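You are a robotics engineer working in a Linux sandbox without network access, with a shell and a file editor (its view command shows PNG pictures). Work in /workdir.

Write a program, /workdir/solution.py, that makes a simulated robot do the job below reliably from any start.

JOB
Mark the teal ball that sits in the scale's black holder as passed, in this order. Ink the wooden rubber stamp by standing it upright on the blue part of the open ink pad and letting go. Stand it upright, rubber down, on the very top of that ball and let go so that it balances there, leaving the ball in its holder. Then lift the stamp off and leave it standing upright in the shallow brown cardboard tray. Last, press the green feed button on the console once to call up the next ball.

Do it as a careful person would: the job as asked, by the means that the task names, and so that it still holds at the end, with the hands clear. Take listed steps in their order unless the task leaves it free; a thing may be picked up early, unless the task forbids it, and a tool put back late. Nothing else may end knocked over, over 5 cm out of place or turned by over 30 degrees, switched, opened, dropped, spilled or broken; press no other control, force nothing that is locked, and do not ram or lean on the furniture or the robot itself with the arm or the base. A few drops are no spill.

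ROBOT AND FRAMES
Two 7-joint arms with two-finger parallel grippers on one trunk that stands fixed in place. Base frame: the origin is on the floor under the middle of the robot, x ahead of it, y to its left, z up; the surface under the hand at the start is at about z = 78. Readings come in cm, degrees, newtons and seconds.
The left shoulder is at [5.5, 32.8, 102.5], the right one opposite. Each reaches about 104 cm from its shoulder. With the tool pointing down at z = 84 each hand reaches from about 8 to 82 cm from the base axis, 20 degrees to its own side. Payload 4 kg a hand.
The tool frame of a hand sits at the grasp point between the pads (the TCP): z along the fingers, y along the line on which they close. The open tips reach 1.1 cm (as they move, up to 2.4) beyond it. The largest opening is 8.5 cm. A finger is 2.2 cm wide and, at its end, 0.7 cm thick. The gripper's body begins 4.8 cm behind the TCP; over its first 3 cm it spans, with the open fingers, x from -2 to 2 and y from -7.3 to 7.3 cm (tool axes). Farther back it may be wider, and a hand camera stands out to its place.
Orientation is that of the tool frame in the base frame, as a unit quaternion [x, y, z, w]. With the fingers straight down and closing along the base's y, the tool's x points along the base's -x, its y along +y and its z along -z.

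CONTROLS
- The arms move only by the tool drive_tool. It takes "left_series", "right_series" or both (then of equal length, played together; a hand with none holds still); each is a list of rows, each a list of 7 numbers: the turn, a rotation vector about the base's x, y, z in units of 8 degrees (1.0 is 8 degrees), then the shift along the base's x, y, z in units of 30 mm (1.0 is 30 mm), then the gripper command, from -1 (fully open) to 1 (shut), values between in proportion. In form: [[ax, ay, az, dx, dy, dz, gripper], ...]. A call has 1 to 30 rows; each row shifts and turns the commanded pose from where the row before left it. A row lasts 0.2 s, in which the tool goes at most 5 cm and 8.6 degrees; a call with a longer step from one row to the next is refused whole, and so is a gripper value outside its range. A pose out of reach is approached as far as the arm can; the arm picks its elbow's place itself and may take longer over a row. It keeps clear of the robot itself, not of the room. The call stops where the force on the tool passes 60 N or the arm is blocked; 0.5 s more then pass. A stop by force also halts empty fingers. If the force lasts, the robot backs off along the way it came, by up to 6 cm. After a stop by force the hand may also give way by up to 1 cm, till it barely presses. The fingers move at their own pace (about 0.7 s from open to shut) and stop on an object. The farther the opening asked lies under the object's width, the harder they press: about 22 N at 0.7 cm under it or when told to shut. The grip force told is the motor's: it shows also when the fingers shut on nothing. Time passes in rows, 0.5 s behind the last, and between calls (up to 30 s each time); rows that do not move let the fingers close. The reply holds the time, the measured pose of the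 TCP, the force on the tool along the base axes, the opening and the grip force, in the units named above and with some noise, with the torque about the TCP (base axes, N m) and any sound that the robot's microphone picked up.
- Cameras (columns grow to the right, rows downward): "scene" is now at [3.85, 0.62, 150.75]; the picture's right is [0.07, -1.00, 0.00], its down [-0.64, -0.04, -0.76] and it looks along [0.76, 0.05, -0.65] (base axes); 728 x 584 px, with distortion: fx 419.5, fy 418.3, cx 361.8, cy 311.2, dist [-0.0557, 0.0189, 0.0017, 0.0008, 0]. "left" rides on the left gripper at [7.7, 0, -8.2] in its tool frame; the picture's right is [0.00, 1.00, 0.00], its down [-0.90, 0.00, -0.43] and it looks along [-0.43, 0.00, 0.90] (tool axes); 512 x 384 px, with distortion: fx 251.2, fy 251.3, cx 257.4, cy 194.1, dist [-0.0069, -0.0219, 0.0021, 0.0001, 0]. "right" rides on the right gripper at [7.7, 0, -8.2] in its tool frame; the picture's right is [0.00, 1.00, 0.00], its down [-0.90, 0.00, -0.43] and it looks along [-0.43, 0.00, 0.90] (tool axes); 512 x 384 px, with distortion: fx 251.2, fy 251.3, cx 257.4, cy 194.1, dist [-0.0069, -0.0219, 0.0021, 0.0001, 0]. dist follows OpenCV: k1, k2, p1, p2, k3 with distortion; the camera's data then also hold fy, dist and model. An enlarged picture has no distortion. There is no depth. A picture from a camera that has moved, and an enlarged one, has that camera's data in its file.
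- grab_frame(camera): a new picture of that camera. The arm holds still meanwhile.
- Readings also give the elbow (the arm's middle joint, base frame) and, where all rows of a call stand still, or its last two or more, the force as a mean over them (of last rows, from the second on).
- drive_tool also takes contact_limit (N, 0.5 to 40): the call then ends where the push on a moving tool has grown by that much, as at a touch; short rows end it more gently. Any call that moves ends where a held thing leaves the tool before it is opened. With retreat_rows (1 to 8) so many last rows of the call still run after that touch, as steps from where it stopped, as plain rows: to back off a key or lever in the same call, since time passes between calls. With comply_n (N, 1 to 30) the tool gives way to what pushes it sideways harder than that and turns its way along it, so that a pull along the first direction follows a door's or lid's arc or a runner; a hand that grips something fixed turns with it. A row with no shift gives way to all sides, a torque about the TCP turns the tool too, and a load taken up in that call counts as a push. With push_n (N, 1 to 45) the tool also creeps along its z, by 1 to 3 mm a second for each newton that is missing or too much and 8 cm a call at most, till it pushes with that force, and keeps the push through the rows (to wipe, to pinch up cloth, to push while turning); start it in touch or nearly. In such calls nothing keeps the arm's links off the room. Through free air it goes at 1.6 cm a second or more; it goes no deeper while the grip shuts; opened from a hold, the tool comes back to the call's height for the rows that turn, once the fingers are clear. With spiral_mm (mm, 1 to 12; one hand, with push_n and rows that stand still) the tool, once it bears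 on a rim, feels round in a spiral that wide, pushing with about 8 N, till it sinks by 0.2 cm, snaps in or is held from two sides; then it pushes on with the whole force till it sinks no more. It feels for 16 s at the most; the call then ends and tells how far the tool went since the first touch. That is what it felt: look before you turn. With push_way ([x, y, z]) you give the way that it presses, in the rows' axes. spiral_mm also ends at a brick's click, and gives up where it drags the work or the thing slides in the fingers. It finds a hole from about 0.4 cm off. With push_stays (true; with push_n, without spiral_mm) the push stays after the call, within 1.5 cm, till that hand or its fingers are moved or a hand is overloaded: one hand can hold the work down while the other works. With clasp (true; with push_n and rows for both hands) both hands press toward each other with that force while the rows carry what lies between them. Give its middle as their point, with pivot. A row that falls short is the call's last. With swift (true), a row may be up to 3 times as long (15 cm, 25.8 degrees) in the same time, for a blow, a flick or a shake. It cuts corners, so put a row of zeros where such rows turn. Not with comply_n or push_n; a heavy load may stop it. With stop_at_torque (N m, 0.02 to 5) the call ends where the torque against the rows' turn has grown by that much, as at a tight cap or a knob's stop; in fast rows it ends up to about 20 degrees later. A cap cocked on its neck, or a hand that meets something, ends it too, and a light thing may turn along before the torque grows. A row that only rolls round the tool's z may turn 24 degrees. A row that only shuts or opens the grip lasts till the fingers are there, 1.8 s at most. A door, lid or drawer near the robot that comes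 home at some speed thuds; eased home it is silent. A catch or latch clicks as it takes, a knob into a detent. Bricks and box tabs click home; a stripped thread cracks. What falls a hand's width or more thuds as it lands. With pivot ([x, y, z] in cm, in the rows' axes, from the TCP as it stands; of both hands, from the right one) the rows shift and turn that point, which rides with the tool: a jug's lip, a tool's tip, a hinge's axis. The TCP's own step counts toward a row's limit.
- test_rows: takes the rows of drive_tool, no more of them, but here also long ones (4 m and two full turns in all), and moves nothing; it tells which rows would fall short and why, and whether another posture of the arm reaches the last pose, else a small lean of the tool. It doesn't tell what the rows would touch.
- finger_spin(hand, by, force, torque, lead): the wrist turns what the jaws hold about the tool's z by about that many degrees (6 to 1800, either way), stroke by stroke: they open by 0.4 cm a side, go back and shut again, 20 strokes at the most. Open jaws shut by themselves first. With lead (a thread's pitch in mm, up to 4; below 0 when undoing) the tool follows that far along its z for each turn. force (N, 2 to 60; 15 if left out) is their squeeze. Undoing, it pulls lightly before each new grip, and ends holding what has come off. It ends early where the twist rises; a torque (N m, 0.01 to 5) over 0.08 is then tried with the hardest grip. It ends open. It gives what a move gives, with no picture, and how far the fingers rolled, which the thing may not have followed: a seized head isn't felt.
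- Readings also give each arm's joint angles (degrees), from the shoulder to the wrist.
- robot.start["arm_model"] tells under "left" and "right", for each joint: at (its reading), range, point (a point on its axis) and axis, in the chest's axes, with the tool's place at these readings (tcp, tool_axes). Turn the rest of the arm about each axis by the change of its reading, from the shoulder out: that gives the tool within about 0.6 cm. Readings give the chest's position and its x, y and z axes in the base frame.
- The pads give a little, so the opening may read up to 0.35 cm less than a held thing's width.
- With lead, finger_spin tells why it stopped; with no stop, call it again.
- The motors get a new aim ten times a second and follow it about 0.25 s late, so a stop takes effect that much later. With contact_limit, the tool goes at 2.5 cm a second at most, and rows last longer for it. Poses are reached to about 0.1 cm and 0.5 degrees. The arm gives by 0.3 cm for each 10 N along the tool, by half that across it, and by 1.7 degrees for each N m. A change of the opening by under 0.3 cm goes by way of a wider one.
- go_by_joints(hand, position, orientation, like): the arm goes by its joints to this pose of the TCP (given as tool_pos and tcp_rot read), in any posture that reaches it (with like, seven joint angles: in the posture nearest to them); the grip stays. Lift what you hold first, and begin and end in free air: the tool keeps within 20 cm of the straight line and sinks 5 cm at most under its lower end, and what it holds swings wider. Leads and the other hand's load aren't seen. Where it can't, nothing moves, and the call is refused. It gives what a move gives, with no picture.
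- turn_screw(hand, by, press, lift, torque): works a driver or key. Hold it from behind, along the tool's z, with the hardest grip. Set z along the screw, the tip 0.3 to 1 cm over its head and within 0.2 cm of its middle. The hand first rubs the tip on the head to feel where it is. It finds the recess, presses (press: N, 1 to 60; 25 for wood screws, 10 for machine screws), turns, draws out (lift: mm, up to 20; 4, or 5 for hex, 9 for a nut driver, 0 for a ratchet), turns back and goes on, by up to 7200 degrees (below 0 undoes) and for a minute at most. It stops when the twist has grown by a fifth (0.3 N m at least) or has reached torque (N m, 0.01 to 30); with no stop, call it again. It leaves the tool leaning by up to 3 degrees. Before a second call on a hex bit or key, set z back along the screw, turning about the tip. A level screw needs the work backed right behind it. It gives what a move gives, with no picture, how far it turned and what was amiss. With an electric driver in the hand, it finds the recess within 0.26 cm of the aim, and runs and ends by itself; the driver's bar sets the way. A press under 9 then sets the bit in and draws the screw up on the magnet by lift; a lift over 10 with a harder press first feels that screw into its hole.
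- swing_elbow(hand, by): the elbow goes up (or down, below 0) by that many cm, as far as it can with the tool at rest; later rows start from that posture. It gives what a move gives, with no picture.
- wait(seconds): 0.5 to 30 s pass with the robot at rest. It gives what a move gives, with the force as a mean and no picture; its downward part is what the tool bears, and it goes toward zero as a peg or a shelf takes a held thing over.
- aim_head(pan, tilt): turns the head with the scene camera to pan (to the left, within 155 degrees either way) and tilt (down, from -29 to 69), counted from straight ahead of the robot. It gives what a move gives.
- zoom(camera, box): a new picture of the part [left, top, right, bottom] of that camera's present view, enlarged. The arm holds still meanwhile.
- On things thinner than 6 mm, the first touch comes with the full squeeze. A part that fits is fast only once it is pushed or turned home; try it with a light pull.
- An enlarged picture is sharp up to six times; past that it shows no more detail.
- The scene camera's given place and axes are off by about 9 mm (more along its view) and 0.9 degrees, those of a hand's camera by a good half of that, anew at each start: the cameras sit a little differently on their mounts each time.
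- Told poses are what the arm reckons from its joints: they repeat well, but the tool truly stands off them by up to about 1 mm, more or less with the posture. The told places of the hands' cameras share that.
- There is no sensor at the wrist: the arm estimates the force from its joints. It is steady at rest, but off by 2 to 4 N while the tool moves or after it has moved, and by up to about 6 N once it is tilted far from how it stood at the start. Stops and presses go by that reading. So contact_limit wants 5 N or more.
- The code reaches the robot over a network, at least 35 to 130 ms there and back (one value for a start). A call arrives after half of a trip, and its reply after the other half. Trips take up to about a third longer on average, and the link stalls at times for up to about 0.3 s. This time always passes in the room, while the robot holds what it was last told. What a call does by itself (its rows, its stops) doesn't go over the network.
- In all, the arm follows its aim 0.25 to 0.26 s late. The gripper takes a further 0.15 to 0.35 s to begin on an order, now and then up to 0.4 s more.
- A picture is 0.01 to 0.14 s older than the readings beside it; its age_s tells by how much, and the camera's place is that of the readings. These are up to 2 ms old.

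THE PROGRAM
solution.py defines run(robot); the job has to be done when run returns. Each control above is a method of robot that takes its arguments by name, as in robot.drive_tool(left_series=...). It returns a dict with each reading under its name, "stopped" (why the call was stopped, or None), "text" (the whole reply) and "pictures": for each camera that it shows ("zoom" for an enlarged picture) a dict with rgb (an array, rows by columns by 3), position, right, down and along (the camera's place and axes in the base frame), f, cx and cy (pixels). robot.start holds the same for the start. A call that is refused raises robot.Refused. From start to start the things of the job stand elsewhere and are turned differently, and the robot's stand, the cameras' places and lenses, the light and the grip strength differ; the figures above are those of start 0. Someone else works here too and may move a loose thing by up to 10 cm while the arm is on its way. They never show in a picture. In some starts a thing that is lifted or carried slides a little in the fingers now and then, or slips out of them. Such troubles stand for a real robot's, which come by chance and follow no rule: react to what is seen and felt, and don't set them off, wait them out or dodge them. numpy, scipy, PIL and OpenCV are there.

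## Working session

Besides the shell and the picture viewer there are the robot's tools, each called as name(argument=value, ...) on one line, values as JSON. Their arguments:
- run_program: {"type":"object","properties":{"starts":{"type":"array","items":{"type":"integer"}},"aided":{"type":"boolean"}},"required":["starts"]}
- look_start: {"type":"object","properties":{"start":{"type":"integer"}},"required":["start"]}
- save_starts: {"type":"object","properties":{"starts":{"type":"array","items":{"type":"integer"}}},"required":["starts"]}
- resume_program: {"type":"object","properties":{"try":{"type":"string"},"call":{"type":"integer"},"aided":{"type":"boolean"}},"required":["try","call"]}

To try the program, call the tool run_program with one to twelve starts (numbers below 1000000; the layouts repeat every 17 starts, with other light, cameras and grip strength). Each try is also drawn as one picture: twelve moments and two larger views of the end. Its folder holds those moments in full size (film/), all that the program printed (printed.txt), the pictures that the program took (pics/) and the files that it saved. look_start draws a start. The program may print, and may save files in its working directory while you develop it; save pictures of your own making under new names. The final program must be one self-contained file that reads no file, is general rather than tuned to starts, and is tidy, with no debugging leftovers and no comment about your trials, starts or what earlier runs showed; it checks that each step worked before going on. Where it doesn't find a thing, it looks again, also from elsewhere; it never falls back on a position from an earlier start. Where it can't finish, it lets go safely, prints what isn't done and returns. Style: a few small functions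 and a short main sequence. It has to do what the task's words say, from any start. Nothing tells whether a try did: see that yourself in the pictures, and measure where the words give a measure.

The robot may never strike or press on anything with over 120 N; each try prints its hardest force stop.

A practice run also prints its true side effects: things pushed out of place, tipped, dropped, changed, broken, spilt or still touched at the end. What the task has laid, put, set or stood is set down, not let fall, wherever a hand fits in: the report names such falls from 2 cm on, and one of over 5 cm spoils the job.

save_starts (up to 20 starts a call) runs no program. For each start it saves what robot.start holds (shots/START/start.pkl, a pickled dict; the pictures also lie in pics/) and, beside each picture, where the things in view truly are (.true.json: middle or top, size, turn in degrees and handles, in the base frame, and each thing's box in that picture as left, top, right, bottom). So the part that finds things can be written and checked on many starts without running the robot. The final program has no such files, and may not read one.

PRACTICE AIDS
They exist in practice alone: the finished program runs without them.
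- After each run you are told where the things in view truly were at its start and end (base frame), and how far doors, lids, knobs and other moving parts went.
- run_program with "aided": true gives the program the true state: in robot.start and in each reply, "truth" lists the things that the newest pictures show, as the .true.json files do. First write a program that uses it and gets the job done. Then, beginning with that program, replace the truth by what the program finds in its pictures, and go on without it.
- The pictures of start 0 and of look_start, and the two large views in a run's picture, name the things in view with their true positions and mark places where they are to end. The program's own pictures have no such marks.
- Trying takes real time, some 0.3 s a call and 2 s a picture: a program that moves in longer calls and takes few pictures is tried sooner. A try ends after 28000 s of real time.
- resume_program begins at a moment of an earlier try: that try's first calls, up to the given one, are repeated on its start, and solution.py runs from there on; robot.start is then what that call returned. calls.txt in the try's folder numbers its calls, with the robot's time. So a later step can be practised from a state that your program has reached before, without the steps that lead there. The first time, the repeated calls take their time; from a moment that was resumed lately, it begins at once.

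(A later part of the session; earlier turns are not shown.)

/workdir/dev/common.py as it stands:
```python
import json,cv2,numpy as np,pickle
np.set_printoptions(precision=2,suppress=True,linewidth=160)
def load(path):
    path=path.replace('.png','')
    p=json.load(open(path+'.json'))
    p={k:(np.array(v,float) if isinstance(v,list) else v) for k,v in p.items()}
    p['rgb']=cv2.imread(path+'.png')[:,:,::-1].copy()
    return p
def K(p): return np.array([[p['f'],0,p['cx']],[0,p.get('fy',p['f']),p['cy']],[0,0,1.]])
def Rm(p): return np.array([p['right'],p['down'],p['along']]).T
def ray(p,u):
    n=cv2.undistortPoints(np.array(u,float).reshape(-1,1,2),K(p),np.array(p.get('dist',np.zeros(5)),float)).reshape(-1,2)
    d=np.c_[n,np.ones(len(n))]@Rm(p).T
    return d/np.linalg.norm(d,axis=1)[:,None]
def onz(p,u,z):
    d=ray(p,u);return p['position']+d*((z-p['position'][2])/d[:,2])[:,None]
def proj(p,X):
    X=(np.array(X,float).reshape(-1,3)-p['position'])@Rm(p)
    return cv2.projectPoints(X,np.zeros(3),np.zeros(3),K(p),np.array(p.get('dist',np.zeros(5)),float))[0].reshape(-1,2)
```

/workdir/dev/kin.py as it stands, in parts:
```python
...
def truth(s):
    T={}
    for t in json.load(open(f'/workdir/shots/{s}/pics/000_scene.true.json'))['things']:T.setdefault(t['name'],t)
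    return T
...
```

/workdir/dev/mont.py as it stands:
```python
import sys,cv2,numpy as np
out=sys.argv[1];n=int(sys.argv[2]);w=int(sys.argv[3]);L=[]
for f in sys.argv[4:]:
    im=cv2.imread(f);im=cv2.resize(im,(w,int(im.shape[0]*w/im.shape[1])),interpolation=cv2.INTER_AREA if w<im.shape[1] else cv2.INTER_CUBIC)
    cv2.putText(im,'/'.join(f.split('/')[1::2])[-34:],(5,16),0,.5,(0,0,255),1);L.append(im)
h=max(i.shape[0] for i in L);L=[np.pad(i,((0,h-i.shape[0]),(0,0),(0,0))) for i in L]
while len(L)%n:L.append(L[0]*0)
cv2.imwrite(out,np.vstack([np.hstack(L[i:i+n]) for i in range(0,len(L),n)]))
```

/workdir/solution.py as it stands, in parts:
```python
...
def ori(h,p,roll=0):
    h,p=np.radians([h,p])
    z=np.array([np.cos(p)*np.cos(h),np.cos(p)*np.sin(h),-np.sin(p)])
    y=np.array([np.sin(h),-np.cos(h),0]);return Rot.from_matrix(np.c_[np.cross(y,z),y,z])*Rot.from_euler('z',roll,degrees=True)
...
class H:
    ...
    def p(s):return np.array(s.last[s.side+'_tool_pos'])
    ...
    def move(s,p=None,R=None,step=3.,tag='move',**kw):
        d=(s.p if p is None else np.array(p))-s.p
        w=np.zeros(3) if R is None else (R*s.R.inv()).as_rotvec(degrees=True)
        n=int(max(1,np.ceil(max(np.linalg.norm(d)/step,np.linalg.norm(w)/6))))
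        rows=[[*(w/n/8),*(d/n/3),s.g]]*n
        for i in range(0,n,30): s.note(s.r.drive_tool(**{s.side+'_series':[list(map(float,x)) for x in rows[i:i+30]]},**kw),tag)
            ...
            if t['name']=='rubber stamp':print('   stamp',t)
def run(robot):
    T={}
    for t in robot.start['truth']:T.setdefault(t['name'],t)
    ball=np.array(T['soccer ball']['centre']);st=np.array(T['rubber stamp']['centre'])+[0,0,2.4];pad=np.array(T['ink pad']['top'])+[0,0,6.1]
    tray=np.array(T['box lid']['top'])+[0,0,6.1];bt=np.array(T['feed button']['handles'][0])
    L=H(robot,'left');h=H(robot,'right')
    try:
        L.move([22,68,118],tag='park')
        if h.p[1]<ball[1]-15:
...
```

```bash
cd /workdir; cat > dev/pr.sh <<'E'
grep -v -E '^(left|right|chest|head|time)' $1/printed.txt | sed -e "s/{'name': 'rubber stamp', //; s/'size': \[5.8, 3.0, 7.4\], //; s/, 'box.*//; s/  */ /g; s/\[\]//" | uniq
E
bash dev/pr.sh runs/003_start0; ls runs/003_start0 runs/003_start0/pics | grep -v json | tr '\n' ' '
```

```text
park 3.2 [ 22.03 68.07 118.01] [-108. 20. -66. 69. 19. 102. -132.] el [ 1. 46. 142.] F [-2.3, 0.6, 0.3] w 8.52 0.1 
move 5.4 [ 26.28 -48.62 112.99] [ 20. -14. 44. 100. 10. 91. -157.] el [ -3. -37. 143.] F [-1.3, -1.1, 1.7] w 8.52 0.0 
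move 8.4 [ 26.33 -17.98 113. ] [ -60. -28. -55. 97. -22. 99. -176.] el [ -5. -16. 139.] F [-1.0, -2.1, 2.2] w 8.52 0.1 
move 10.2 [ 37.95 -10. 114.98] [ -97. -36. -81. 74. -37. 108. -175.] el [ 8. -8. 136.] F [-2.3, -1.3, 2.2] w 8.52 0.1 
joints 17.9 [ 41.97 -8. 115.01] [ 56. 8. 17. 81. 7. 80. -40.] el [ 10. -28. 144.] F [1.3, 0.8, 0.8] w 8.52 0.1 
cal 20.4 [ 56.77 -8.55 127.48] [ 73. 15. 25. 80. 58. 68. -84.] el [ 10. -22. 143.] F [-2.4, 0.3, 5.0] w 8.52 0.1 
 stamp 'centre': [50.4, -8.3, 81.7], 'yaw': 115.0, 'tilt': 0, 'foot_top_z': [78.0, 85.4]}
cal 23.2 [ 63.24 -1.23 126.15] [ 55. 59. 33. 2. 40. 109. -88.] el [ 27. -4. 124.] F [-2.0, -1.7, 4.7] w 8.52 0.0 
 stamp 'centre': [50.4, -8.3, 81.7], 'yaw': 115.0, 'tilt': 0, 'foot_top_z': [78.0, 85.4]}
cal 26.8 [ 66.22 -8.83 131.65] [ 40. 45. 18. 3. 25. 105. -27.] el [ 29. -14. 132.] F [0.3, 1.5, 3.5] w 8.52 0.1 
 stamp 'centre': [50.4, -8.3, 81.7], 'yaw': 115.0, 'tilt': 0, 'foot_top_z': [78.0, 85.4]}
cal 29.8 [ 62.22 -6.75 117.06] [ 87. 44. 59. 86. 52. 51. -105.] el [ 8. -4. 132.] F [-1.8, -1.0, 4.8] w 8.52 0.0 
 stamp 'centre': [50.4, -8.3, 81.7], 'yaw': 115.0, 'tilt': 0, 'foot_top_z': [78.0, 85.4]}
move 33.0 [ 45.06 -2.93 115.13] [ 65. 17. 31. 71. 0. 82. -36.] el [ 12. -22. 143.] F [-0.1, -0.1, 0.9] w 8.52 0.1 
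over 36.8 [50.33 -5.42 98.06] [44. 37. 12. 67. 3. 83. 55.] el [ 25. -16. 136.] F [-1.8, -1.7, 2.0] w 8.52 0.0 
 stamp 'centre': [50.4, -8.3, 81.7], 'yaw': 115.0, 'tilt': 0, 'foot_top_z': [78.0, 85.4]}
move 38.5 [50.44 -8.31 89.11] [42. 40. 13. 80. 2. 68. 56.] el [ 26. -15. 135.] F [-0.9, -0.2, 3.0] w 8.52 0.1 
 stamp 'centre': [50.4, -8.3, 81.7], 'yaw': 115.0, 'tilt': 0, 'foot_top_z': [78.0, 85.4]}
move 40.5 [50.37 -8.33 84.14] [42. 44. 12. 83. 2. 61. 55.] el [ 28. -14. 133.] F [-0.9, -2.5, 2.2] w 8.52 0.0 
 stamp 'centre': [50.4, -8.3, 81.7], 'yaw': 115.0, 'tilt': 0, 'foot_top_z': [78.0, 85.4]}
grip 42.5 [50.37 -8.33 84.16] [42. 44. 12. 83. 2. 61. 55.] el [ 28. -14. 133.] F [-1.6, -2.2, 2.4] w 2.92 22.1 
move 44.3 [50.38 -8.31 90.11] [42. 39. 12. 79. 3. 69. 56.] el [ 26. -16. 135.] F [0.1, -0.6, 1.1] w 2.92 21.7 
 stamp 'centre': [50.4, -8.3, 87.6], 'yaw': 115.0, 'tilt': 0, 'foot_top_z': [83.9, 91.3]}
move 48.6 [57.26 4.2 90.41] [ 38. 61. 24. 35. -28. 97. -36.] el [ 35. -11. 123.] F [-2.5, -2.3, 0.3] w 2.92 21.7 
 stamp 'centre': [57.3, 4.2, 88.0], 'yaw': 14.0, 'tilt': 0, 'foot_top_z': [84.3, 91.7]}
move 50.5 [57.02 4.26 86.07] [ 40. 62. 26. 41. -30. 91. -34.] el [ 35. -10. 122.] F [-0.9, -0.5, 0.7] w 2.92 21.6 
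move 53.3 [57.19 4.29 85.58] [ 40. 63. 26. 40. -30. 90. -34.] el [ 35. -9. 122.] F [-0.3, -1.2, 1.5] w 2.92 22.0 stopped in row 11 (right hand): the force on the tool changed by as much as was asked; the commanded pose now lies on the row's line, as far along as the tool got 
 stamp 'centre': [57.2, 4.3, 83.1], 'yaw': 14.0, 'tilt': 0, 'foot_top_z': [79.4, 86.8]}
grip 55.3 [57.19 4.28 85.57] [ 40. 63. 26. 40. -30. 90. -34.] el [ 35. -10. 121.] F [0.0, -0.8, 1.2] w 8.48 0.0 
 stamp 'centre': [57.2, 4.3, 83.1], 'yaw': 14.0, 'tilt': 0, 'foot_top_z': [79.4, 86.8]}
move 57.6 [57.07 4.21 99.49] [ 35. 62. 24. 15. -30. 113. -43.] el [ 37. -12. 122.] F [-1.5, 0.3, 0.7] w 8.48 0.0 
joints 67.0 [ 53.49 4.48 101.18] [ 65. 33. 2. 105. -92. -56. 47.] el [ 16. -12. 138.] F [-0.4, 0.8, 3.3] w 8.48 0.2 
 stamp 'centre': [57.2, 4.3, 83.1], 'yaw': 14.0, 'tilt': 0, 'foot_top_z': [79.4, 86.8]}
move 69.2 [52.58 4.44 87.62] [ 66. 49. 2. 109. -80. -58. 23.] el [ 20. -4. 130.] F [-1.1, 0.9, 3.5] w 8.48 0.1 
 stamp 'centre': [57.2, 4.3, 83.1], 'yaw': 14.0, 'tilt': 0, 'foot_top_z': [79.4, 86.8]}
move 71.0 [57.05 4.19 85.47] [ 62. 53. 4. 105. -76. -55. 23.] el [ 23. -4. 128.] F [-1.3, 1.3, 2.1] w 8.48 0.1 
 stamp 'centre': [57.2, 4.3, 83.1], 'yaw': 14.0, 'tilt': 0, 'foot_top_z': [79.4, 86.8]}
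grip 73.0 [57.04 4.17 85.48] [ 62. 53. 4. 105. -76. -55. 23.] el [ 23. -4. 128.] F [-0.7, 1.3, 2.2] w 2.92 22.0 
 stamp 'centre': [57.2, 4.2, 83.1], 'yaw': 14.0, 'tilt': 1, 'foot_top_z': [79.4, 86.8]}
move 75.6 [57.15 4.18 93.58] [ 61. 43. 3. 105. -82. -53. 35.] el [ 20. -8. 133.] F [0.5, -0.3, 1.8] w 2.92 22.0 
 stamp 'centre': [57.3, 4.2, 91.2], 'yaw': 14.0, 'tilt': 1, 'foot_top_z': [87.4, 94.9]}
move 79.2 [ 59.16 -9.49 133.01] [ 51. 15. 0. 69. -118. -75. 103.] el [ 13. -25. 143.] F [-0.9, -0.8, 1.6] w 2.92 21.9 
 stamp 'centre': [59.3, -9.5, 130.6], 'yaw': -2.0, 'tilt': 1, 'foot_top_z': [126.9, 134.3]}
move 82.2 [ 79.83 -16.92 132.57] [ 28. 34. 0. 41. -130. -61. 125.] el [ 27. -22. 137.] F [-0.2, -0.4, 3.1] w 2.92 21.9 
 stamp 'centre': [80.0, -16.9, 130.2], 'yaw': -1.0, 'tilt': 1, 'foot_top_z': [126.5, 133.9]}
move 84.1 [ 79.72 -16.86 130.64] [ 30. 33. 3. 47. -130. -58. 122.] el [ 26. -22. 138.] F [-0.9, 0.1, 4.1] w 2.92 22.5 
move 88.5 [ 79.74 -16.81 129.99] [ 30. 33. 3. 48. -130. -57. 121.] el [ 26. -22. 138.] F [-2.5, 0.5, 4.9] w 2.92 22.4 stopped in row 18 (right hand): the force on the tool changed by as much as was asked; the commanded pose now lies on the row's line, as far along as the tool got 
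 stamp 'centre': [79.9, -16.8, 127.6], 'yaw': -1.0, 'tilt': 1, 'foot_top_z': [123.9, 131.4]}
grip 90.5 [ 79.75 -16.81 129.9 ] [ 30. 33. 3. 48. -129. -57. 121.] el [ 26. -22. 138.] F [-0.6, -0.5, 3.6] w 8.52 0.1 
 stamp 'centre': [80.0, -16.7, 127.7], 'yaw': -1.0, 'tilt': 1, 'foot_top_z': [123.9, 131.4]}
move 92.9 [ 73.78 -14.82 133.12] [ 35. 27. 2. 52. -127. -62. 119.] el [ 22. -23. 140.] F [0.2, 1.0, 3.5] w 8.52 0.0 
 stamp 'centre': [80.0, -16.7, 127.7], 'yaw': -1.0, 'tilt': 1, 'foot_top_z': [123.9, 131.4]}
move 95.6 [ 79.83 -16.86 130. ] [ 29. 33. 1. 48. -128. -58. 121.] el [ 26. -22. 138.] F [-2.2, 0.6, 4.9] w 8.52 0.1 
 stamp 'centre': [80.0, -16.7, 127.7], 'yaw': -1.0, 'tilt': 1, 'foot_top_z': [123.9, 131.4]}
grip 97.7 [ 79.83 -16.87 130.03] [ 29. 33. 1. 48. -128. -58. 121.] el [ 26. -22. 138.] F [-2.3, 1.0, 4.8] w 2.96 21.8 
move 99.1 [ 79.79 -16.88 133.03] [ 28. 34. -1. 40. -130. -62. 126.] el [ 27. -22. 137.] F [0.0, 0.5, 2.6] w 2.96 21.5 
 stamp 'centre': [80.0, -16.9, 130.6], 'yaw': -1.0, 'tilt': 1, 'foot_top_z': [126.9, 134.4]}
move 102.3 [ 59.09 -9.51 133.13] [ 51. 15. -0. 69. -117. -75. 103.] el [ 13. -25. 143.] F [-2.4, 0.3, 3.2] w 2.96 21.8 
move 107.1 [ 44.62 30.11 108.71] [ 71. 37. -8. 81. -95. -48. 74.] el [ 15. -10. 136.] F [0.1, 0.4, 0.9] w 2.96 21.5 
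 stamp 'centre': [44.7, 30.3, 106.3], 'yaw': 44.0, 'tilt': 2, 'foot_top_z': [102.5, 110.1]}
move 109.5 [52.99 33.97 89.55] [ 68. 59. -0. 74. -77. -40. 52.] el [ 20. 0. 124.] F [-0.3, -0.1, 2.2] w 2.96 21.8 
 stamp 'centre': [53.1, 34.1, 87.2], 'yaw': 44.0, 'tilt': 2, 'foot_top_z': [83.4, 91.0]}
move 111.3 [52.86 34.07 85.02] [ 69. 64. 0. 73. -73. -40. 46.] el [ 20. 2. 121.] F [-0.6, 0.8, 0.1] w 2.96 21.6 
move 114.7 [52.82 33.93 84.52] [ 69. 64. 0. 74. -72. -40. 44.] el [ 20. 2. 121.] F [-0.3, 1.2, 1.7] w 2.96 21.6 stopped in row 13 (right hand): the force on the tool changed by as much as was asked; the commanded pose now lies on the row's line, as far along as the tool got 
grip 116.5 [52.88 33.95 84.43] [ 69. 64. 0. 73. -73. -40. 45.] el [ 20. 2. 121.] F [-0.2, 1.2, 1.3] w 8.52 0.0 
 stamp 'centre': [52.9, 34.2, 82.1], 'yaw': 44.0, 'tilt': 0, 'foot_top_z': [78.4, 85.8]}
move 118.5 [48.77 32.09 86.71] [ 72. 59. -0. 82. -72. -44. 42.] el [ 18. 1. 124.] F [-1.2, 0.4, 2.4] w 8.52 0.0 
move 119.9 [48.72 32.1 98.71] [ 70. 48. -2. 80. -86. -42. 62.] el [ 17. -4. 131.] F [-0.8, 2.2, 1.4] w 8.52 0.0 
 stamp 'centre': [52.9, 34.2, 82.1], 'yaw': 44.0, 'tilt': 0, 'foot_top_z': [78.4, 85.8]}
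move 123.6 [ 73.06 18.49 101.18] [ 44. 62. -20. 29. -124. -65. 119.] el [ 33. -8. 123.] F [-0.3, 1.1, 2.4] w 8.52 0.1 
 stamp 'centre': [52.9, 34.2, 82.1], 'yaw': 44.0, 'tilt': 0, 'foot_top_z': [78.4, 85.8]}
grip 125.6 [ 73.05 18.49 101.07] [ 44. 62. -20. 29. -124. -65. 119.] el [ 33. -8. 122.] F [0.1, 0.5, 2.9] w 0.0 17.5 
move 127.2 [74.92 18.5 88.8 ] [ 43. 69. -16. 36. -121. -53. 108.] el [ 35. -7. 118.] F [-0.8, 0.6, 2.3] w 0.0 17.7 
 stamp 'centre': [52.9, 34.2, 82.1], 'yaw': 44.0, 'tilt': 0, 'foot_top_z': [78.4, 85.8]}
move 134.0 [74.84 18.52 86.49] [ 43. 70. -16. 38. -120. -52. 106.] el [ 35. -6. 117.] F [0.2, -0.7, 4.9] w 0.0 12.8 
move 136.2 [74.83 18.51 86.26] [ 43. 70. -15. 38. -119. -51. 105.] el [ 35. -6. 117.] F [-2.2, -2.0, 10.8] w 0.0 11.9 [('heard', 'click, thud')]
heard: click, thud
 stamp 'centre': [52.9, 34.2, 82.1], 'yaw': 44.0, 'tilt': 0, 'foot_top_z': [78.4, 85.8]}
move 138.4 [75.03 18.36 94.28] [ 43. 66. -17. 32. -124. -58. 115.] el [ 34. -7. 120.] F [-0.4, 0.8, 2.7] w 0.0 18.3 
 stamp 'centre': [52.9, 34.2, 82.1], 'yaw': 44.0, 'tilt': 0, 'foot_top_z': [78.4, 85.8]}
runs/003_start0: calls.txt film film.png log.pkl pics printed.txt solution.py  runs/003_start0/pics: 000_left.png 000_right.png 000_scene.png 009_right.png 012_right.png 014_right.png 017_right.png 021_right.png 023_right.png 025_right.png 029_right.png 032_right.png 035_right.png 038_right.png 042_right.png 044_right.png 046_right.png 049_right.png 051_right.png 054_right.png 056_right.png 057_scene.png 061_right.png 063_right.png 065_right.png 066_scene.png 068_right.png 072_right.png 076_right.png 078_right.png 083_right.png 086_right.png 089_right.png 092_right.png 096_right.png 098_right.png 099_scene.png 101_scene.png 
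```

View /workdir/runs/003_start0/film.png

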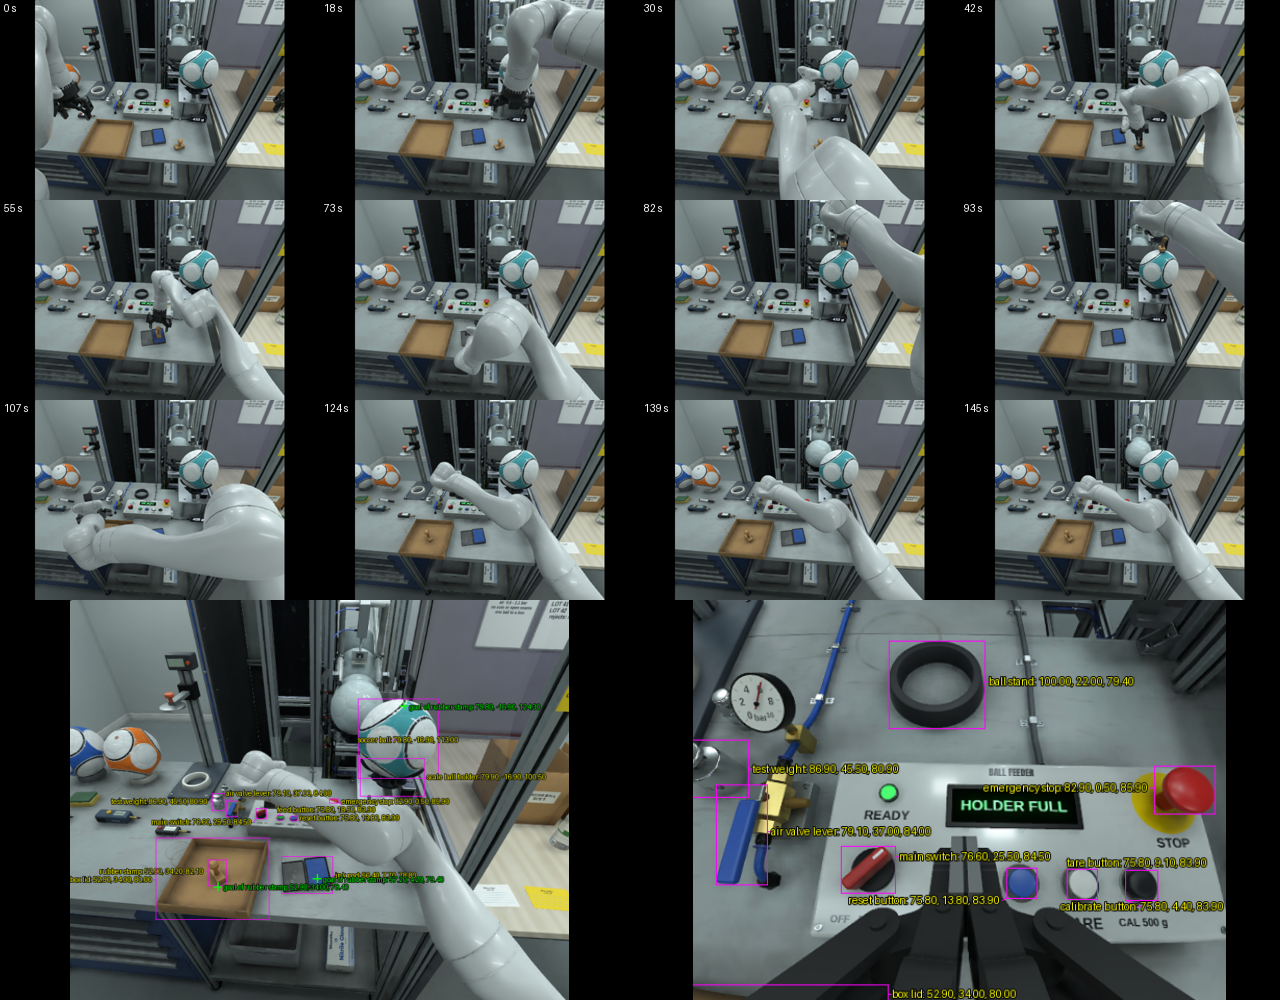

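```bash
cd /workdir; P=runs/003_start0/pics; python3 dev/mont.py dev/a.png 5 400 $(for i in 009 012 014 017 021 023 025 029 032 038 042 044 046 049 054 056 061 065 068 076 078 083 086 089 096; do echo $P/${i}_right.png; done)
```

```text
(no output)
```

View /workdir/dev/a.png

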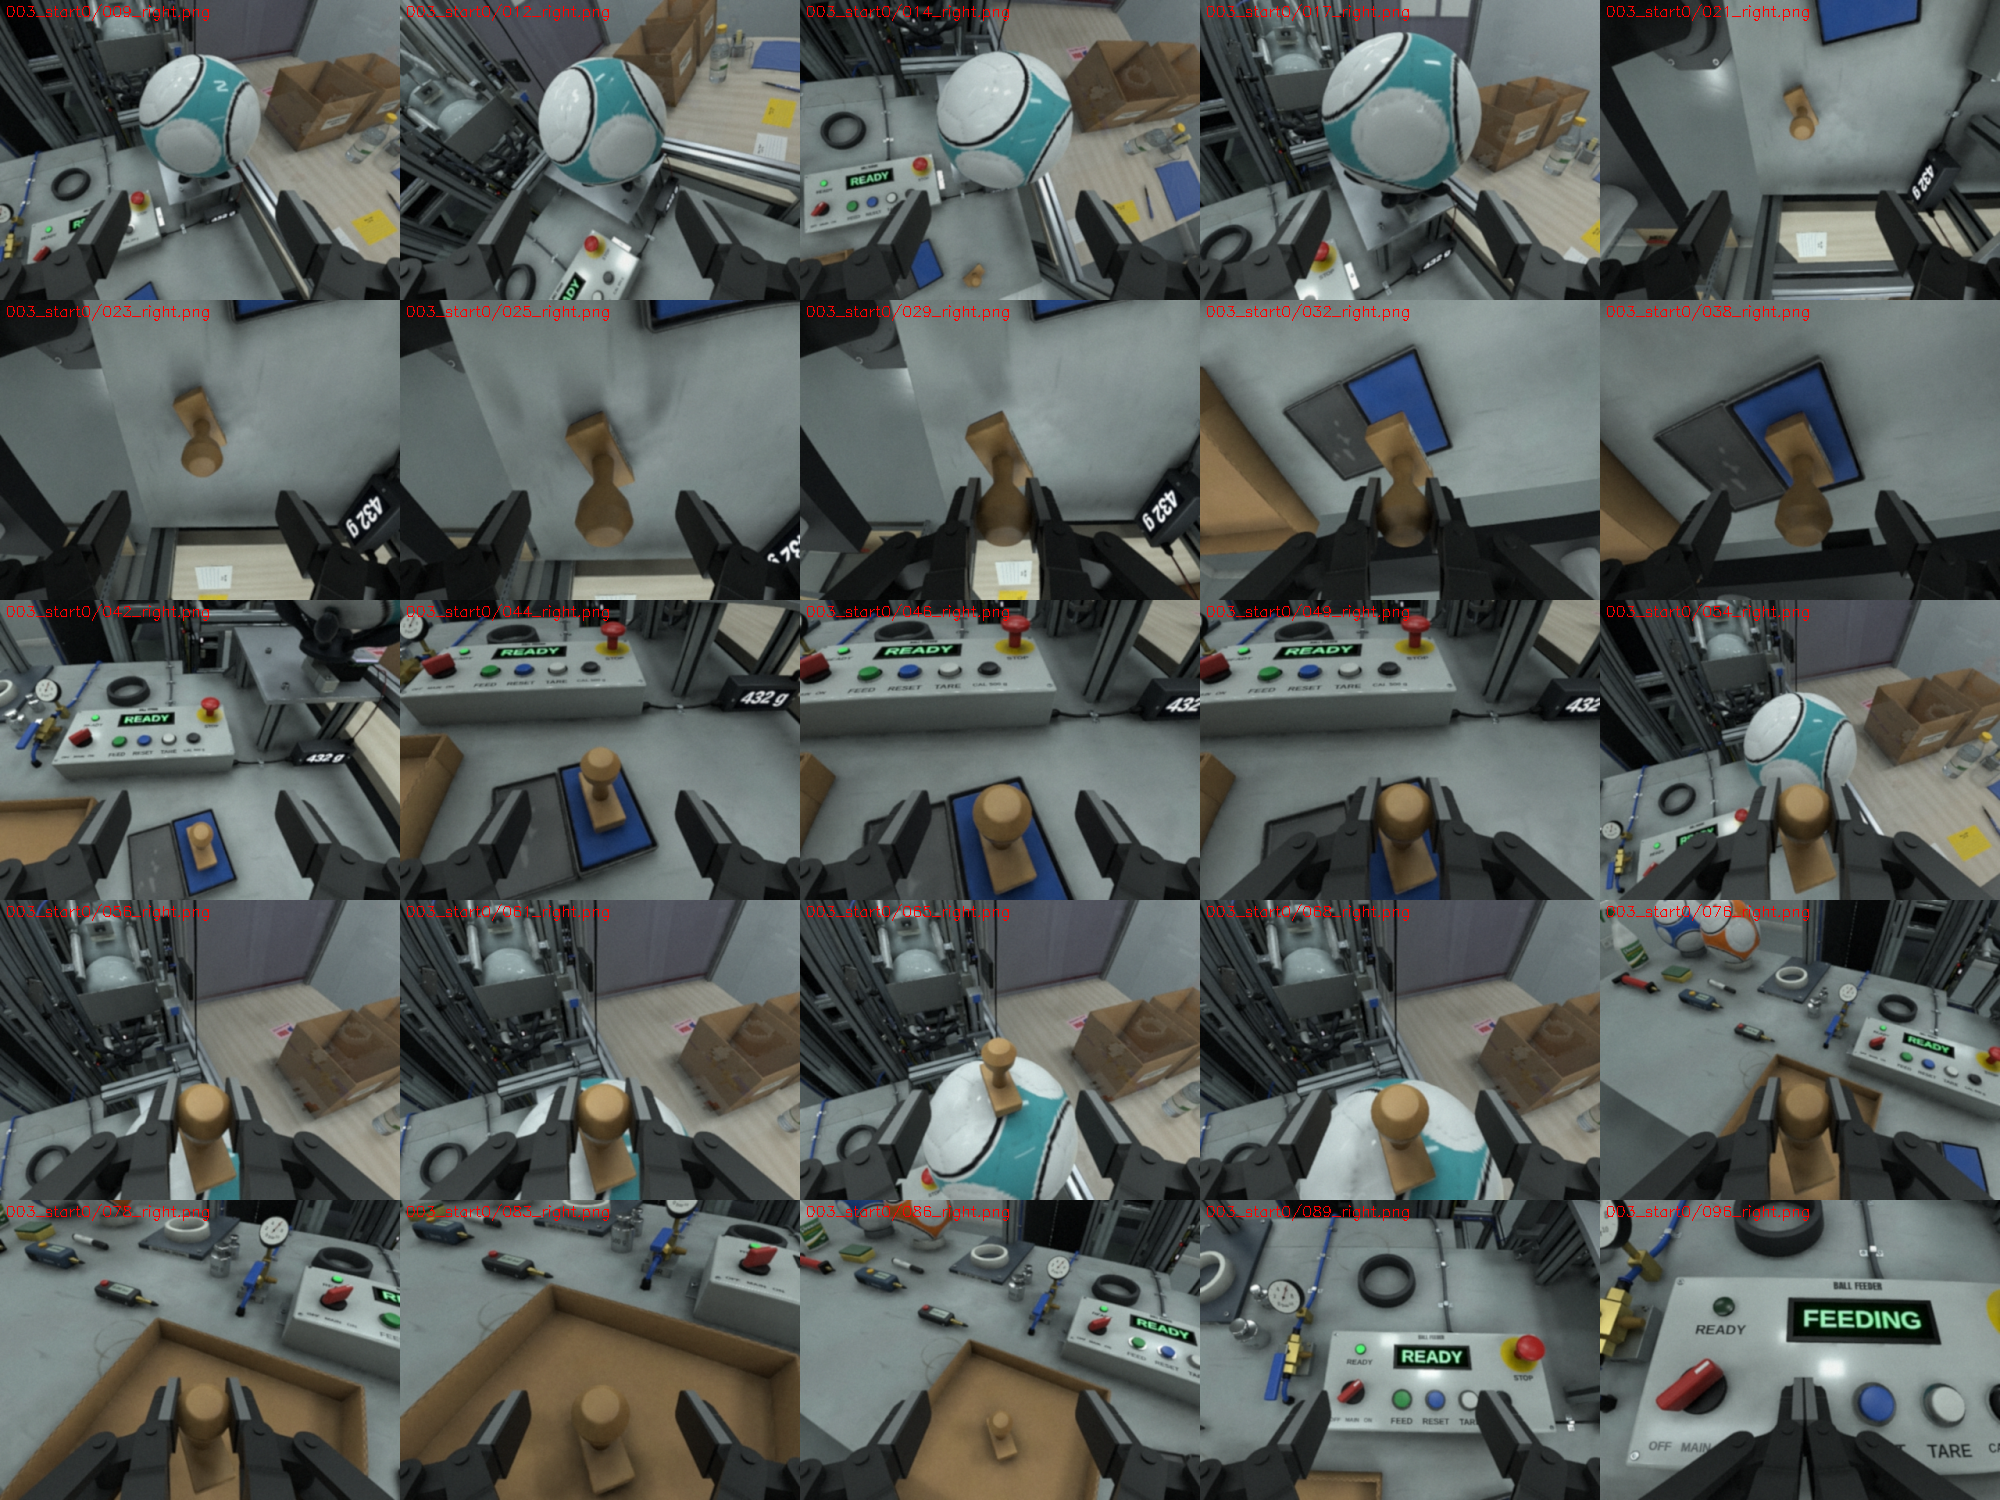

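```bash
cd /workdir; sed -n 46,60p runs/003_start0/calls.txt; cp solution.py dev/aided1.py; python3 - <<'E'
s=open('dev/aided1.py').read()
s=s[:s.index('def run(')]+'''
def zoomat(h,X,rad):
    R=h.R;c=h.p+R.apply([7.7,0,-8.2]);d=R.inv().apply(X-c)
    z=d@[-0.431,0,0.9024];u=257+251*d[1]/z;v=194+251*(d@[-0.9024,0,-0.431])/z;r=251*rad/z
    box=[int(u-r*4/3),int(v-r),int(u+r*4/3),int(v+r)]
    o=h.r.zoom(camera='right',box=box);p=o['pictures']['zoom'];print(box,p['rgb'].shape,p['f'],p['cx'],p['cy'],o['text'][:200])
def run(robot):
    h=H(robot,'right');X=np.array([80,-16.7,127.7])
    zoomat(h,X,5)
    h.move(h.p+[-8,3,2])
    for hd,p in((-10,-22),(-50,-22),(-30,0)):
        R=ori(hd,p);view=R.apply([-0.431,0,0.9024])
        h.move(X-26*view-R.apply([7.7,0,-8.2]),R);zoomat(h,X,4.5)
    o=robot.zoom(camera='right',box=[-50,-40,200,200]);print(o['text'][:200])
    o=robot.zoom(camera='right',box=[0,0,512,384]);print(o['text'][:200])
'''
open('solution.py','w').write(s)
E
```

```text
46 82.5 s grab_frame
47 84.1 s drive_tool
48 88.5 s drive_tool
49 88.7 s grab_frame
50 90.5 s drive_tool
51 90.7 s grab_frame
52 92.9 s drive_tool
53 93.2 s grab_frame
54 93.4 s grab_frame
55 95.6 s drive_tool
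56 95.8 s grab_frame
57 97.7 s drive_tool
58 99.1 s drive_tool
59 99.3 s grab_frame
60 102.3 s drive_tool
```

resume_program(try="003_start0", call=53, aided=true)

```text
start 0: the program crashed; ended at 102 s after 9 calls; force stops 0; side effects: none; picture: runs/004_start0/film.png
truly, at the start (base frame, cm): rubber stamp middle [50.4, -8.3, 81.7], turned 115.0 degrees; ink pad top [57.1, 4.2, 79.4], turned 13.0 degrees; soccer ball middle [79.8, -16.9, 113.0], turned -90.0 degrees; box lid top [52.9, 34.0, 78.4], turned -90.0 degrees; feed button middle [75.8, 18.5, 83.9], slid to -0.0 (shut 0.0, open 0.4); index card middle [53.0, -48.0, 78.1], turned -87.0 degrees; box lid middle [52.9, 34.0, 80.0], turned -90.0 degrees; index card middle [53.0, -65.0, 78.1], turned -92.0 degrees
truly, at the end (base frame, cm): rubber stamp middle [80.0, -16.7, 127.7], turned -1.0 degrees; ink pad top [57.2, 4.2, 79.4], turned 13.0 degrees; soccer ball middle [79.8, -16.9, 113.0], turned -90.0 degrees; box lid top [52.9, 34.0, 78.4], turned -90.0 degrees; feed button middle [75.8, 18.5, 83.9], slid to -0.0 (shut 0.0, open 0.4); scale ball holder middle [79.9, -16.9, 100.5], slid to 0.06 (shut -0.1, open 0.4)
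truly, parts that move: feed button slides from 0 (shut) to 4 (open) mm: -0 at the start, -0 to -0 on the way, -0 at the end; scale ball holder slides from -1 (shut) to 4 (open) mm: 0.6 at the start, 0.6 to 0.7 on the way, 0.6 at the end; calibrate button slides from 0 (shut) to 4 (open) mm: -0 at the start, -0 to -0 on the way, -0 at the end; emergency stop slides from 0 (shut) to 8 (open) mm: 0 at the start, 0 to 0 on the way, 0 at the end; tare button slides from 0 (shut) to 4 (open) mm: -0 at the start, -0 to -0 on the way, -0 at the end; reset button slides from 0 (shut) to 4 (open) mm: -0 at the start, -0 to -0 on the way, -0 at the end; main switch turns from 0 (shut) to 90 (open) degrees: 90 at the start, 90 to 90 on the way, 90 at the end; air valve lever turns from 0 (shut) to 90 (open) degrees: 90 at the start, 90 to 90 on the way, 90 at the end
[165, 152, 341, 284] (384, 512, 3) 729.1 268.7 122.8 2.90 times; it has an f, cx and cy of its own
move 94.6 [ 65.82 -11.71 135.07] [  43.   20.    1.   59. -122.  -70.  113.] el [ 17. -24. 142.] F [0.0, 1.0, 3.2] w 8.52 0.2  []
move 97.1 [ 64.76 -14.01 125.23] [ 45.  29.   9. 116. -45. -84.  22.] el [ 21. -19. 139.] F [-2.6, -0.3, 5.6] w 8.52 0.0  []
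[199, 150, 314, 236] (384, 512, 3) 1117.3 260.1 197.1 4.45 times; it has an f, cx and cy of its own
move 99.4 [ 70.13  -4.95 125.13] [ 51.  63.  12.  43. -80. -98.  78.] el [ 30.  -4. 122.] F [-2.3, -1.9, 4.8] w 8.52 0.0  []
[198, 149, 314, 236] (384, 512, 3) 1107.4 262.2 199.3 4.41 times; it has an f, cx and cy of its own
move 101.3 [ 66.77  -9.01 131.35] [ 49.  31.  -0.  73. -87. -80.  76.] el [ 20. -17. 139.] F [-1.6, -1.6, 5.5] w 8.52 0.0  []
[199, 151, 314, 238] (384, 512, 3) 1109.4 260.0 190.5 4.42 times; it has an f, cx and cy of its own
Traceback (most recent call last):
  File "solution.py", line 48, in run
    o=robot.zoom(camera='right',box=[-50,-40,200,200]);print(o['text'][:200])
Refused: -50 is not a number from 0 to 512
```

```bash
cd /workdir; ls runs/004_start0/pics/*zoom.png; python3 dev/mont.py dev/a.png 2 900 runs/004_start0/pics/*zoom.png
```

```text
runs/004_start0/pics/067_zoom.png
runs/004_start0/pics/071_zoom.png
runs/004_start0/pics/073_zoom.png
runs/004_start0/pics/076_zoom.png
```

View /workdir/dev/a.png

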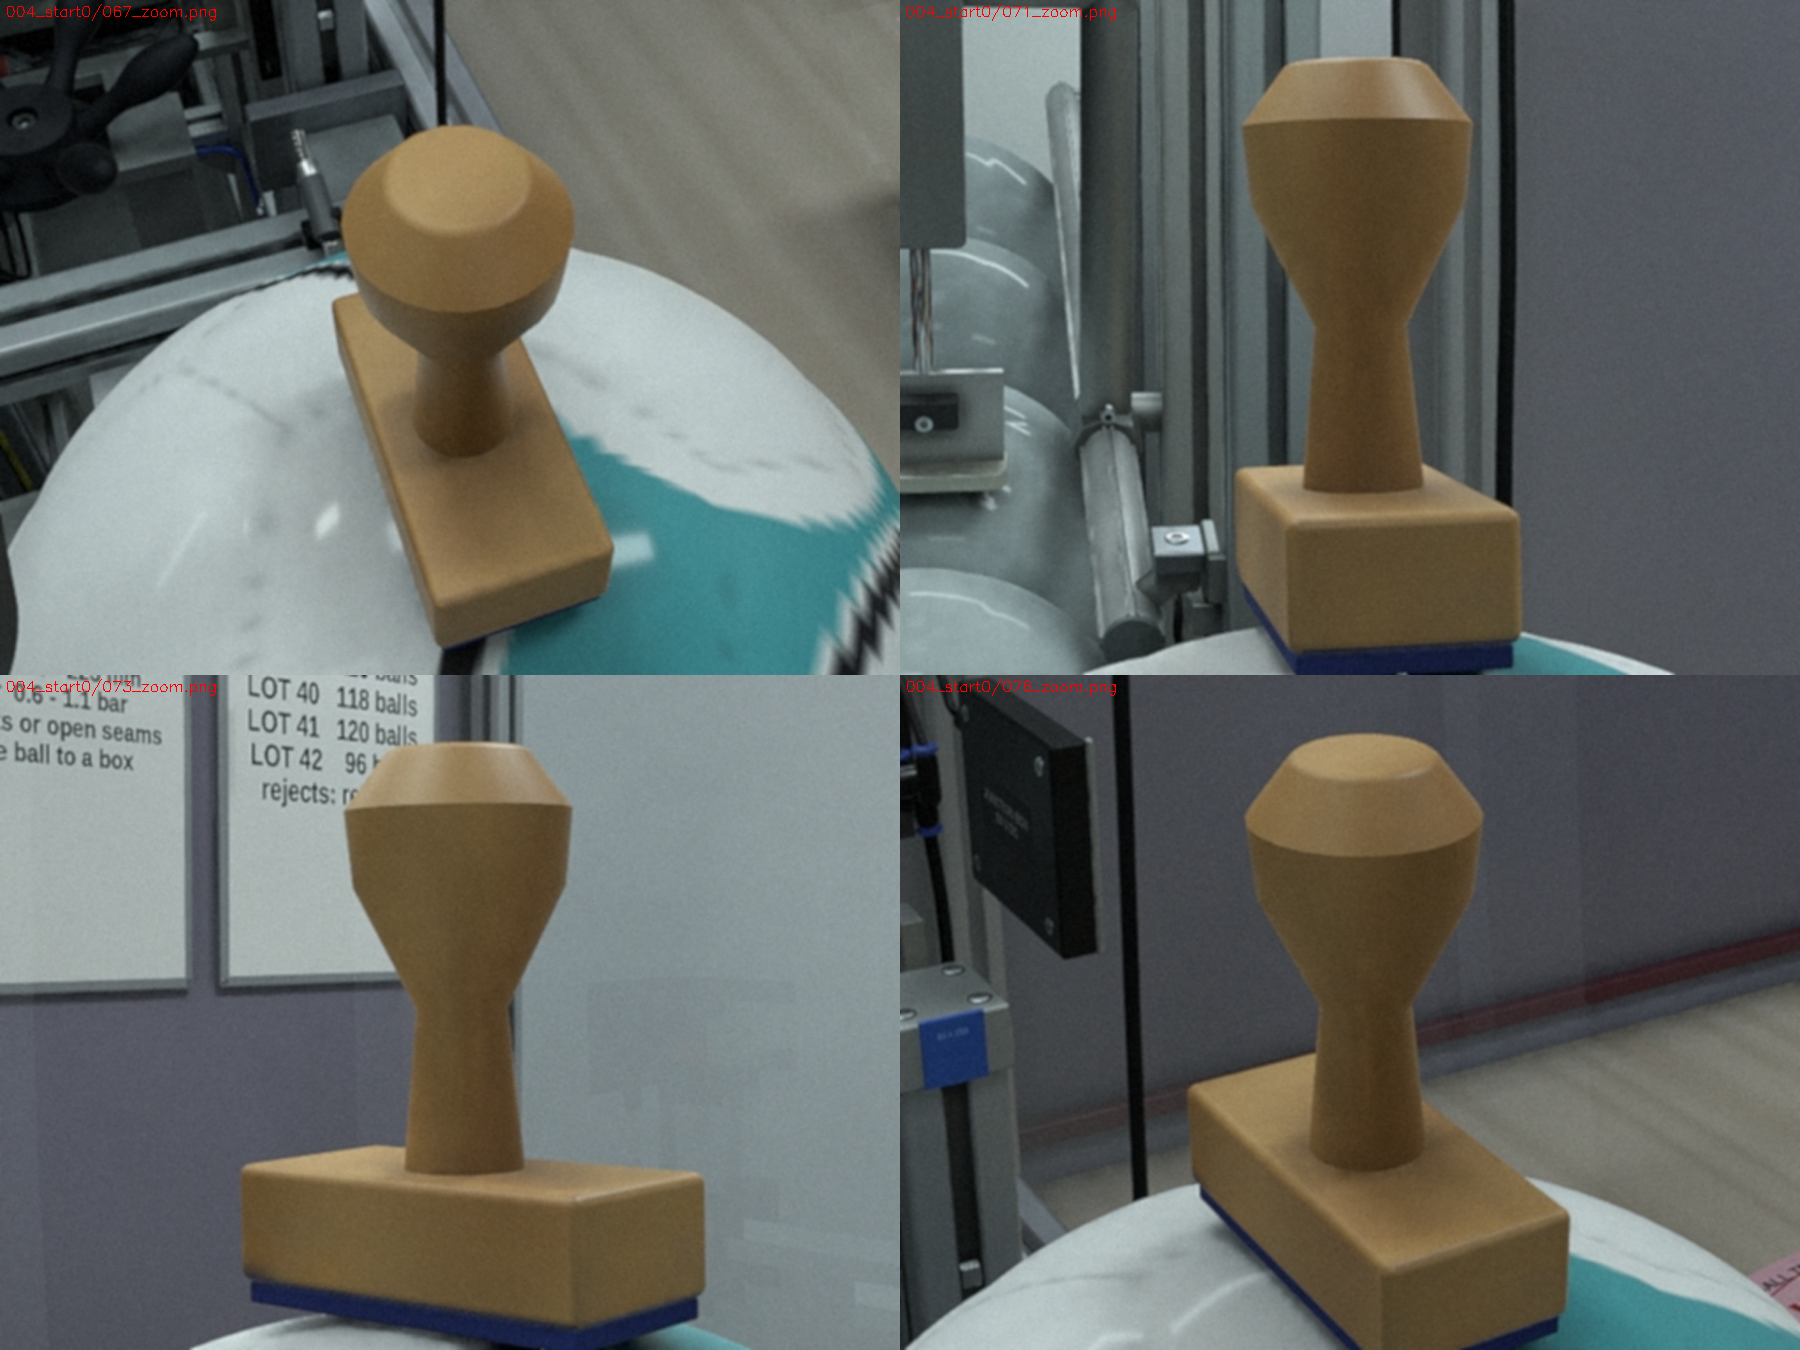

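```bash
cd /workdir/dev; cat > col.py <<'E'
from kin import *
def ch(c):
    c=np.log(c+8.);return np.stack([c[...,0]-c[...,2],c[...,1]-(c[...,0]+c[...,2])/2],-1)
for s in range(17):
  for cam in('scene','right'):
    p=load(f'../shots/{s}/pics/000_{cam}');T=truth(s);im=cv2.blur(p['rgb'],(3,3)).astype(float)
    cast=np.median(ch(im).reshape(-1,2),0);o=[]
    st=np.array(T['rubber stamp']['centre'])
    for n,X in(('knob',st+[0,0,2.5]),('pad',T['ink pad']['top']),('tray',T['box lid']['top']),('table',st+[6,3,-3.7])):
        u=proj(p,X)[0].round().astype(int)
        if 0<=u[0]<im.shape[1] and 0<=u[1]<im.shape[0]:o.append(f"{n} {im[u[1],u[0]].astype(int)} {ch(im[u[1],u[0]])}")
    if len(o)>1:print(s,cam[0],cast,*o)
E
python3 col.py
```

```text
0 s [-0.06  0.03] knob [134 108  78] [0.5  0.05] pad [ 58  91 158] [-0.92 -0.06] tray [166 136  96] [0.51 0.07] table [154 162 162] [-0.05  0.02]
1 s [-0.08  0.03] knob [104  85  62] [0.47 0.05] pad [ 49  79 139] [-0.95 -0.05] tray [156 128  89] [0.53 0.08] table [142 152 153] [-0.07  0.03]
1 r [-0.16  0.03] knob [127 109  78] [0.45 0.08] pad [ 38  66 124] [-1.05 -0.05] table [102 116 123] [-0.17  0.03]
2 s [-0.11  0.04] knob [155 132  95] [0.46 0.08] pad [ 41  70 126] [-1.01 -0.04] tray [139 117  81] [0.5  0.09] table [133 144 147] [-0.09  0.03]
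2 r [-0.06  0.04] knob [186 154 104] [0.55 0.09] pad [ 53  85 147] [-0.93 -0.04] table [151 162 161] [-0.06  0.04]
3 s [-0.08  0.03] knob [140 114  77] [0.55 0.08] pad [ 48  77 137] [-0.95 -0.06] tray [145 119  82] [0.53 0.08] table [120 131 132] [-0.09  0.04]
3 r [-0.09  0.04] knob [140 118  84] [0.48 0.08] pad [ 36  63 118] [-1.05 -0.05] table [106 116 118] [-0.1   0.03]
4 s [-0.09  0.03] knob [104  86  63] [0.46 0.05] pad [ 47  79 140] [-0.99 -0.04] tray [151 123  89] [0.49 0.05] table [132 142 145] [-0.09  0.02]
4 r [-0.02  0.01] knob [150 117  78] [0.61 0.07] pad [ 45  70 124] [-0.91 -0.07] table [128 134 132] [-0.03  0.03]
5 s [-0.01  0.02] knob [131 101  66] [0.63 0.07] pad [ 60  93 161] [-0.91 -0.06] tray [183 146  99] [0.58 0.07] table [176 180 179] [-0.02  0.01]
5 r [-0.05  0.02] knob [185 151 104] [0.54 0.08] pad [ 63  97 167] [-0.9  -0.06] table [168 174 176] [-0.04  0.01]
6 s [-0.09  0.05] knob [151 158 151] [0.   0.04] pad [ 57  94 163] [-0.97 -0.03] tray [172 149 102] [0.49 0.11] table [111 124 121] [-0.08  0.06]
6 r [-0.02  0.04] knob [175 144  94] [0.58 0.11] pad [ 46  78 135] [-0.97 -0.02] table [65 70 66] [-0.01  0.06]
7 s [-0.05  0.02] knob [142 126 101] [0.32 0.05] pad [ 54  87 158] [-0.98 -0.07] tray [175 141  98] [0.55 0.07] table [146 152 153] [-0.04  0.02]
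7 r [-0.04  0.02] knob [174 137  88] [0.64 0.09] pad [ 54  85 151] [-0.94 -0.07] table [136 143 144] [-0.05  0.02]
8 s [-0.09  0.01] knob [158 127  86] [0.57 0.08] pad [ 66 103 182] [-0.94 -0.07] tray [192 157 116] [0.48 0.05] table [172 179 186] [-0.07  0.  ]
8 r [-0.01  0.03] knob [112  94  75] [0.37 0.02] table [122 130 139] [-0.12 -0.  ]
9 s [-0.17  0.01] knob [78 75 70] [0.1  0.01] pad [ 34  59 117] [-1.09 -0.08] tray [139 119  90] [0.41 0.06] table [113 126 137] [-0.18  0.01]
9 r [-0.27  0.02] knob [105  91  66] [0.42 0.08] pad [ 32  62 129] [-1.23 -0.06] table [114 135 154] [-0.28  0.02]
10 s [-0.08  0.02] knob [74 55 33] [0.69 0.08] pad [ 44  72 130] [-0.98 -0.06] tray [143 115  83] [0.51 0.05] table [125 133 135] [-0.07  0.02]
10 r [-0.1   0.03] knob [122 100  70] [0.51 0.07] pad [ 31  54 103] [-1.05 -0.06] table [ 95 103 105] [-0.09  0.03]
11 s [-0.22  0.05] knob [137 124  90] [0.39 0.1 ] pad [ 53  92 168] [-1.06 -0.04] tray [162 148 110] [0.37 0.1 ] table [121 144 154] [-0.23  0.05]
11 r [-0.11  0.05] knob [176 195 210] [-0.17  0.01] pad [ 77 100 149] [-0.61 -0.07] table [ 99 113 126] [-0.23  0.01]
12 s [-0.06  0.04] knob [148 141 123] [0.17 0.04] pad [ 53  86 147] [-0.93 -0.03] tray [168 140  96] [0.53 0.09] table [156 162 158] [-0.01  0.03]
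12 r [-0.12  0.03] knob [185 158 114] [0.46 0.08] pad [ 58  92 165] [-0.96 -0.07] table [156 172 175] [-0.11  0.04]
13 s [0.09 0.05] knob [104  79  47] [0.71 0.1 ] pad [ 50  74 119] [-0.78 -0.05] tray [161 124  78] [0.68 0.09] table [131 132 119] [0.09 0.05]
13 r [0.02 0.05] knob [170 136  89] [0.61 0.09] pad [ 52  80 130] [-0.83 -0.03] table [139 145 136] [0.02 0.05]
14 s [-0.14  0.04] knob [164 174 175] [-0.06  0.03] pad [ 63 102 178] [-0.96 -0.04] tray [189 164 117] [0.45 0.09] table [158 176 182] [-0.14  0.04]
14 r [-0.11  0.04] knob [34 38 36] [-0.05  0.07] table [ 93 103 105] [-0.11  0.04]
15 s [-0.08  0.03] knob [72 71 66] [0.08 0.03] pad [ 40  62 107] [-0.87 -0.06] tray [123 100  69] [0.53 0.07] table [73 78 79] [-0.07  0.02]
15 r [-0.01  0.02] knob [145 114  79] [0.56 0.06] pad [ 39  64 116] [-0.97 -0.06] table [101 103 102] [-0.01  0.01]
16 s [-0.05  0.03] knob [153 121  79] [0.62 0.09] pad [ 66  97 163] [-0.84 -0.07] tray [177 144  99] [0.55 0.08] table [163 171 170] [-0.04  0.03]
16 r [-0.03  0.04] knob [83 86 77] [0.07 0.07] table [106 108 100] [0.05 0.04]
```

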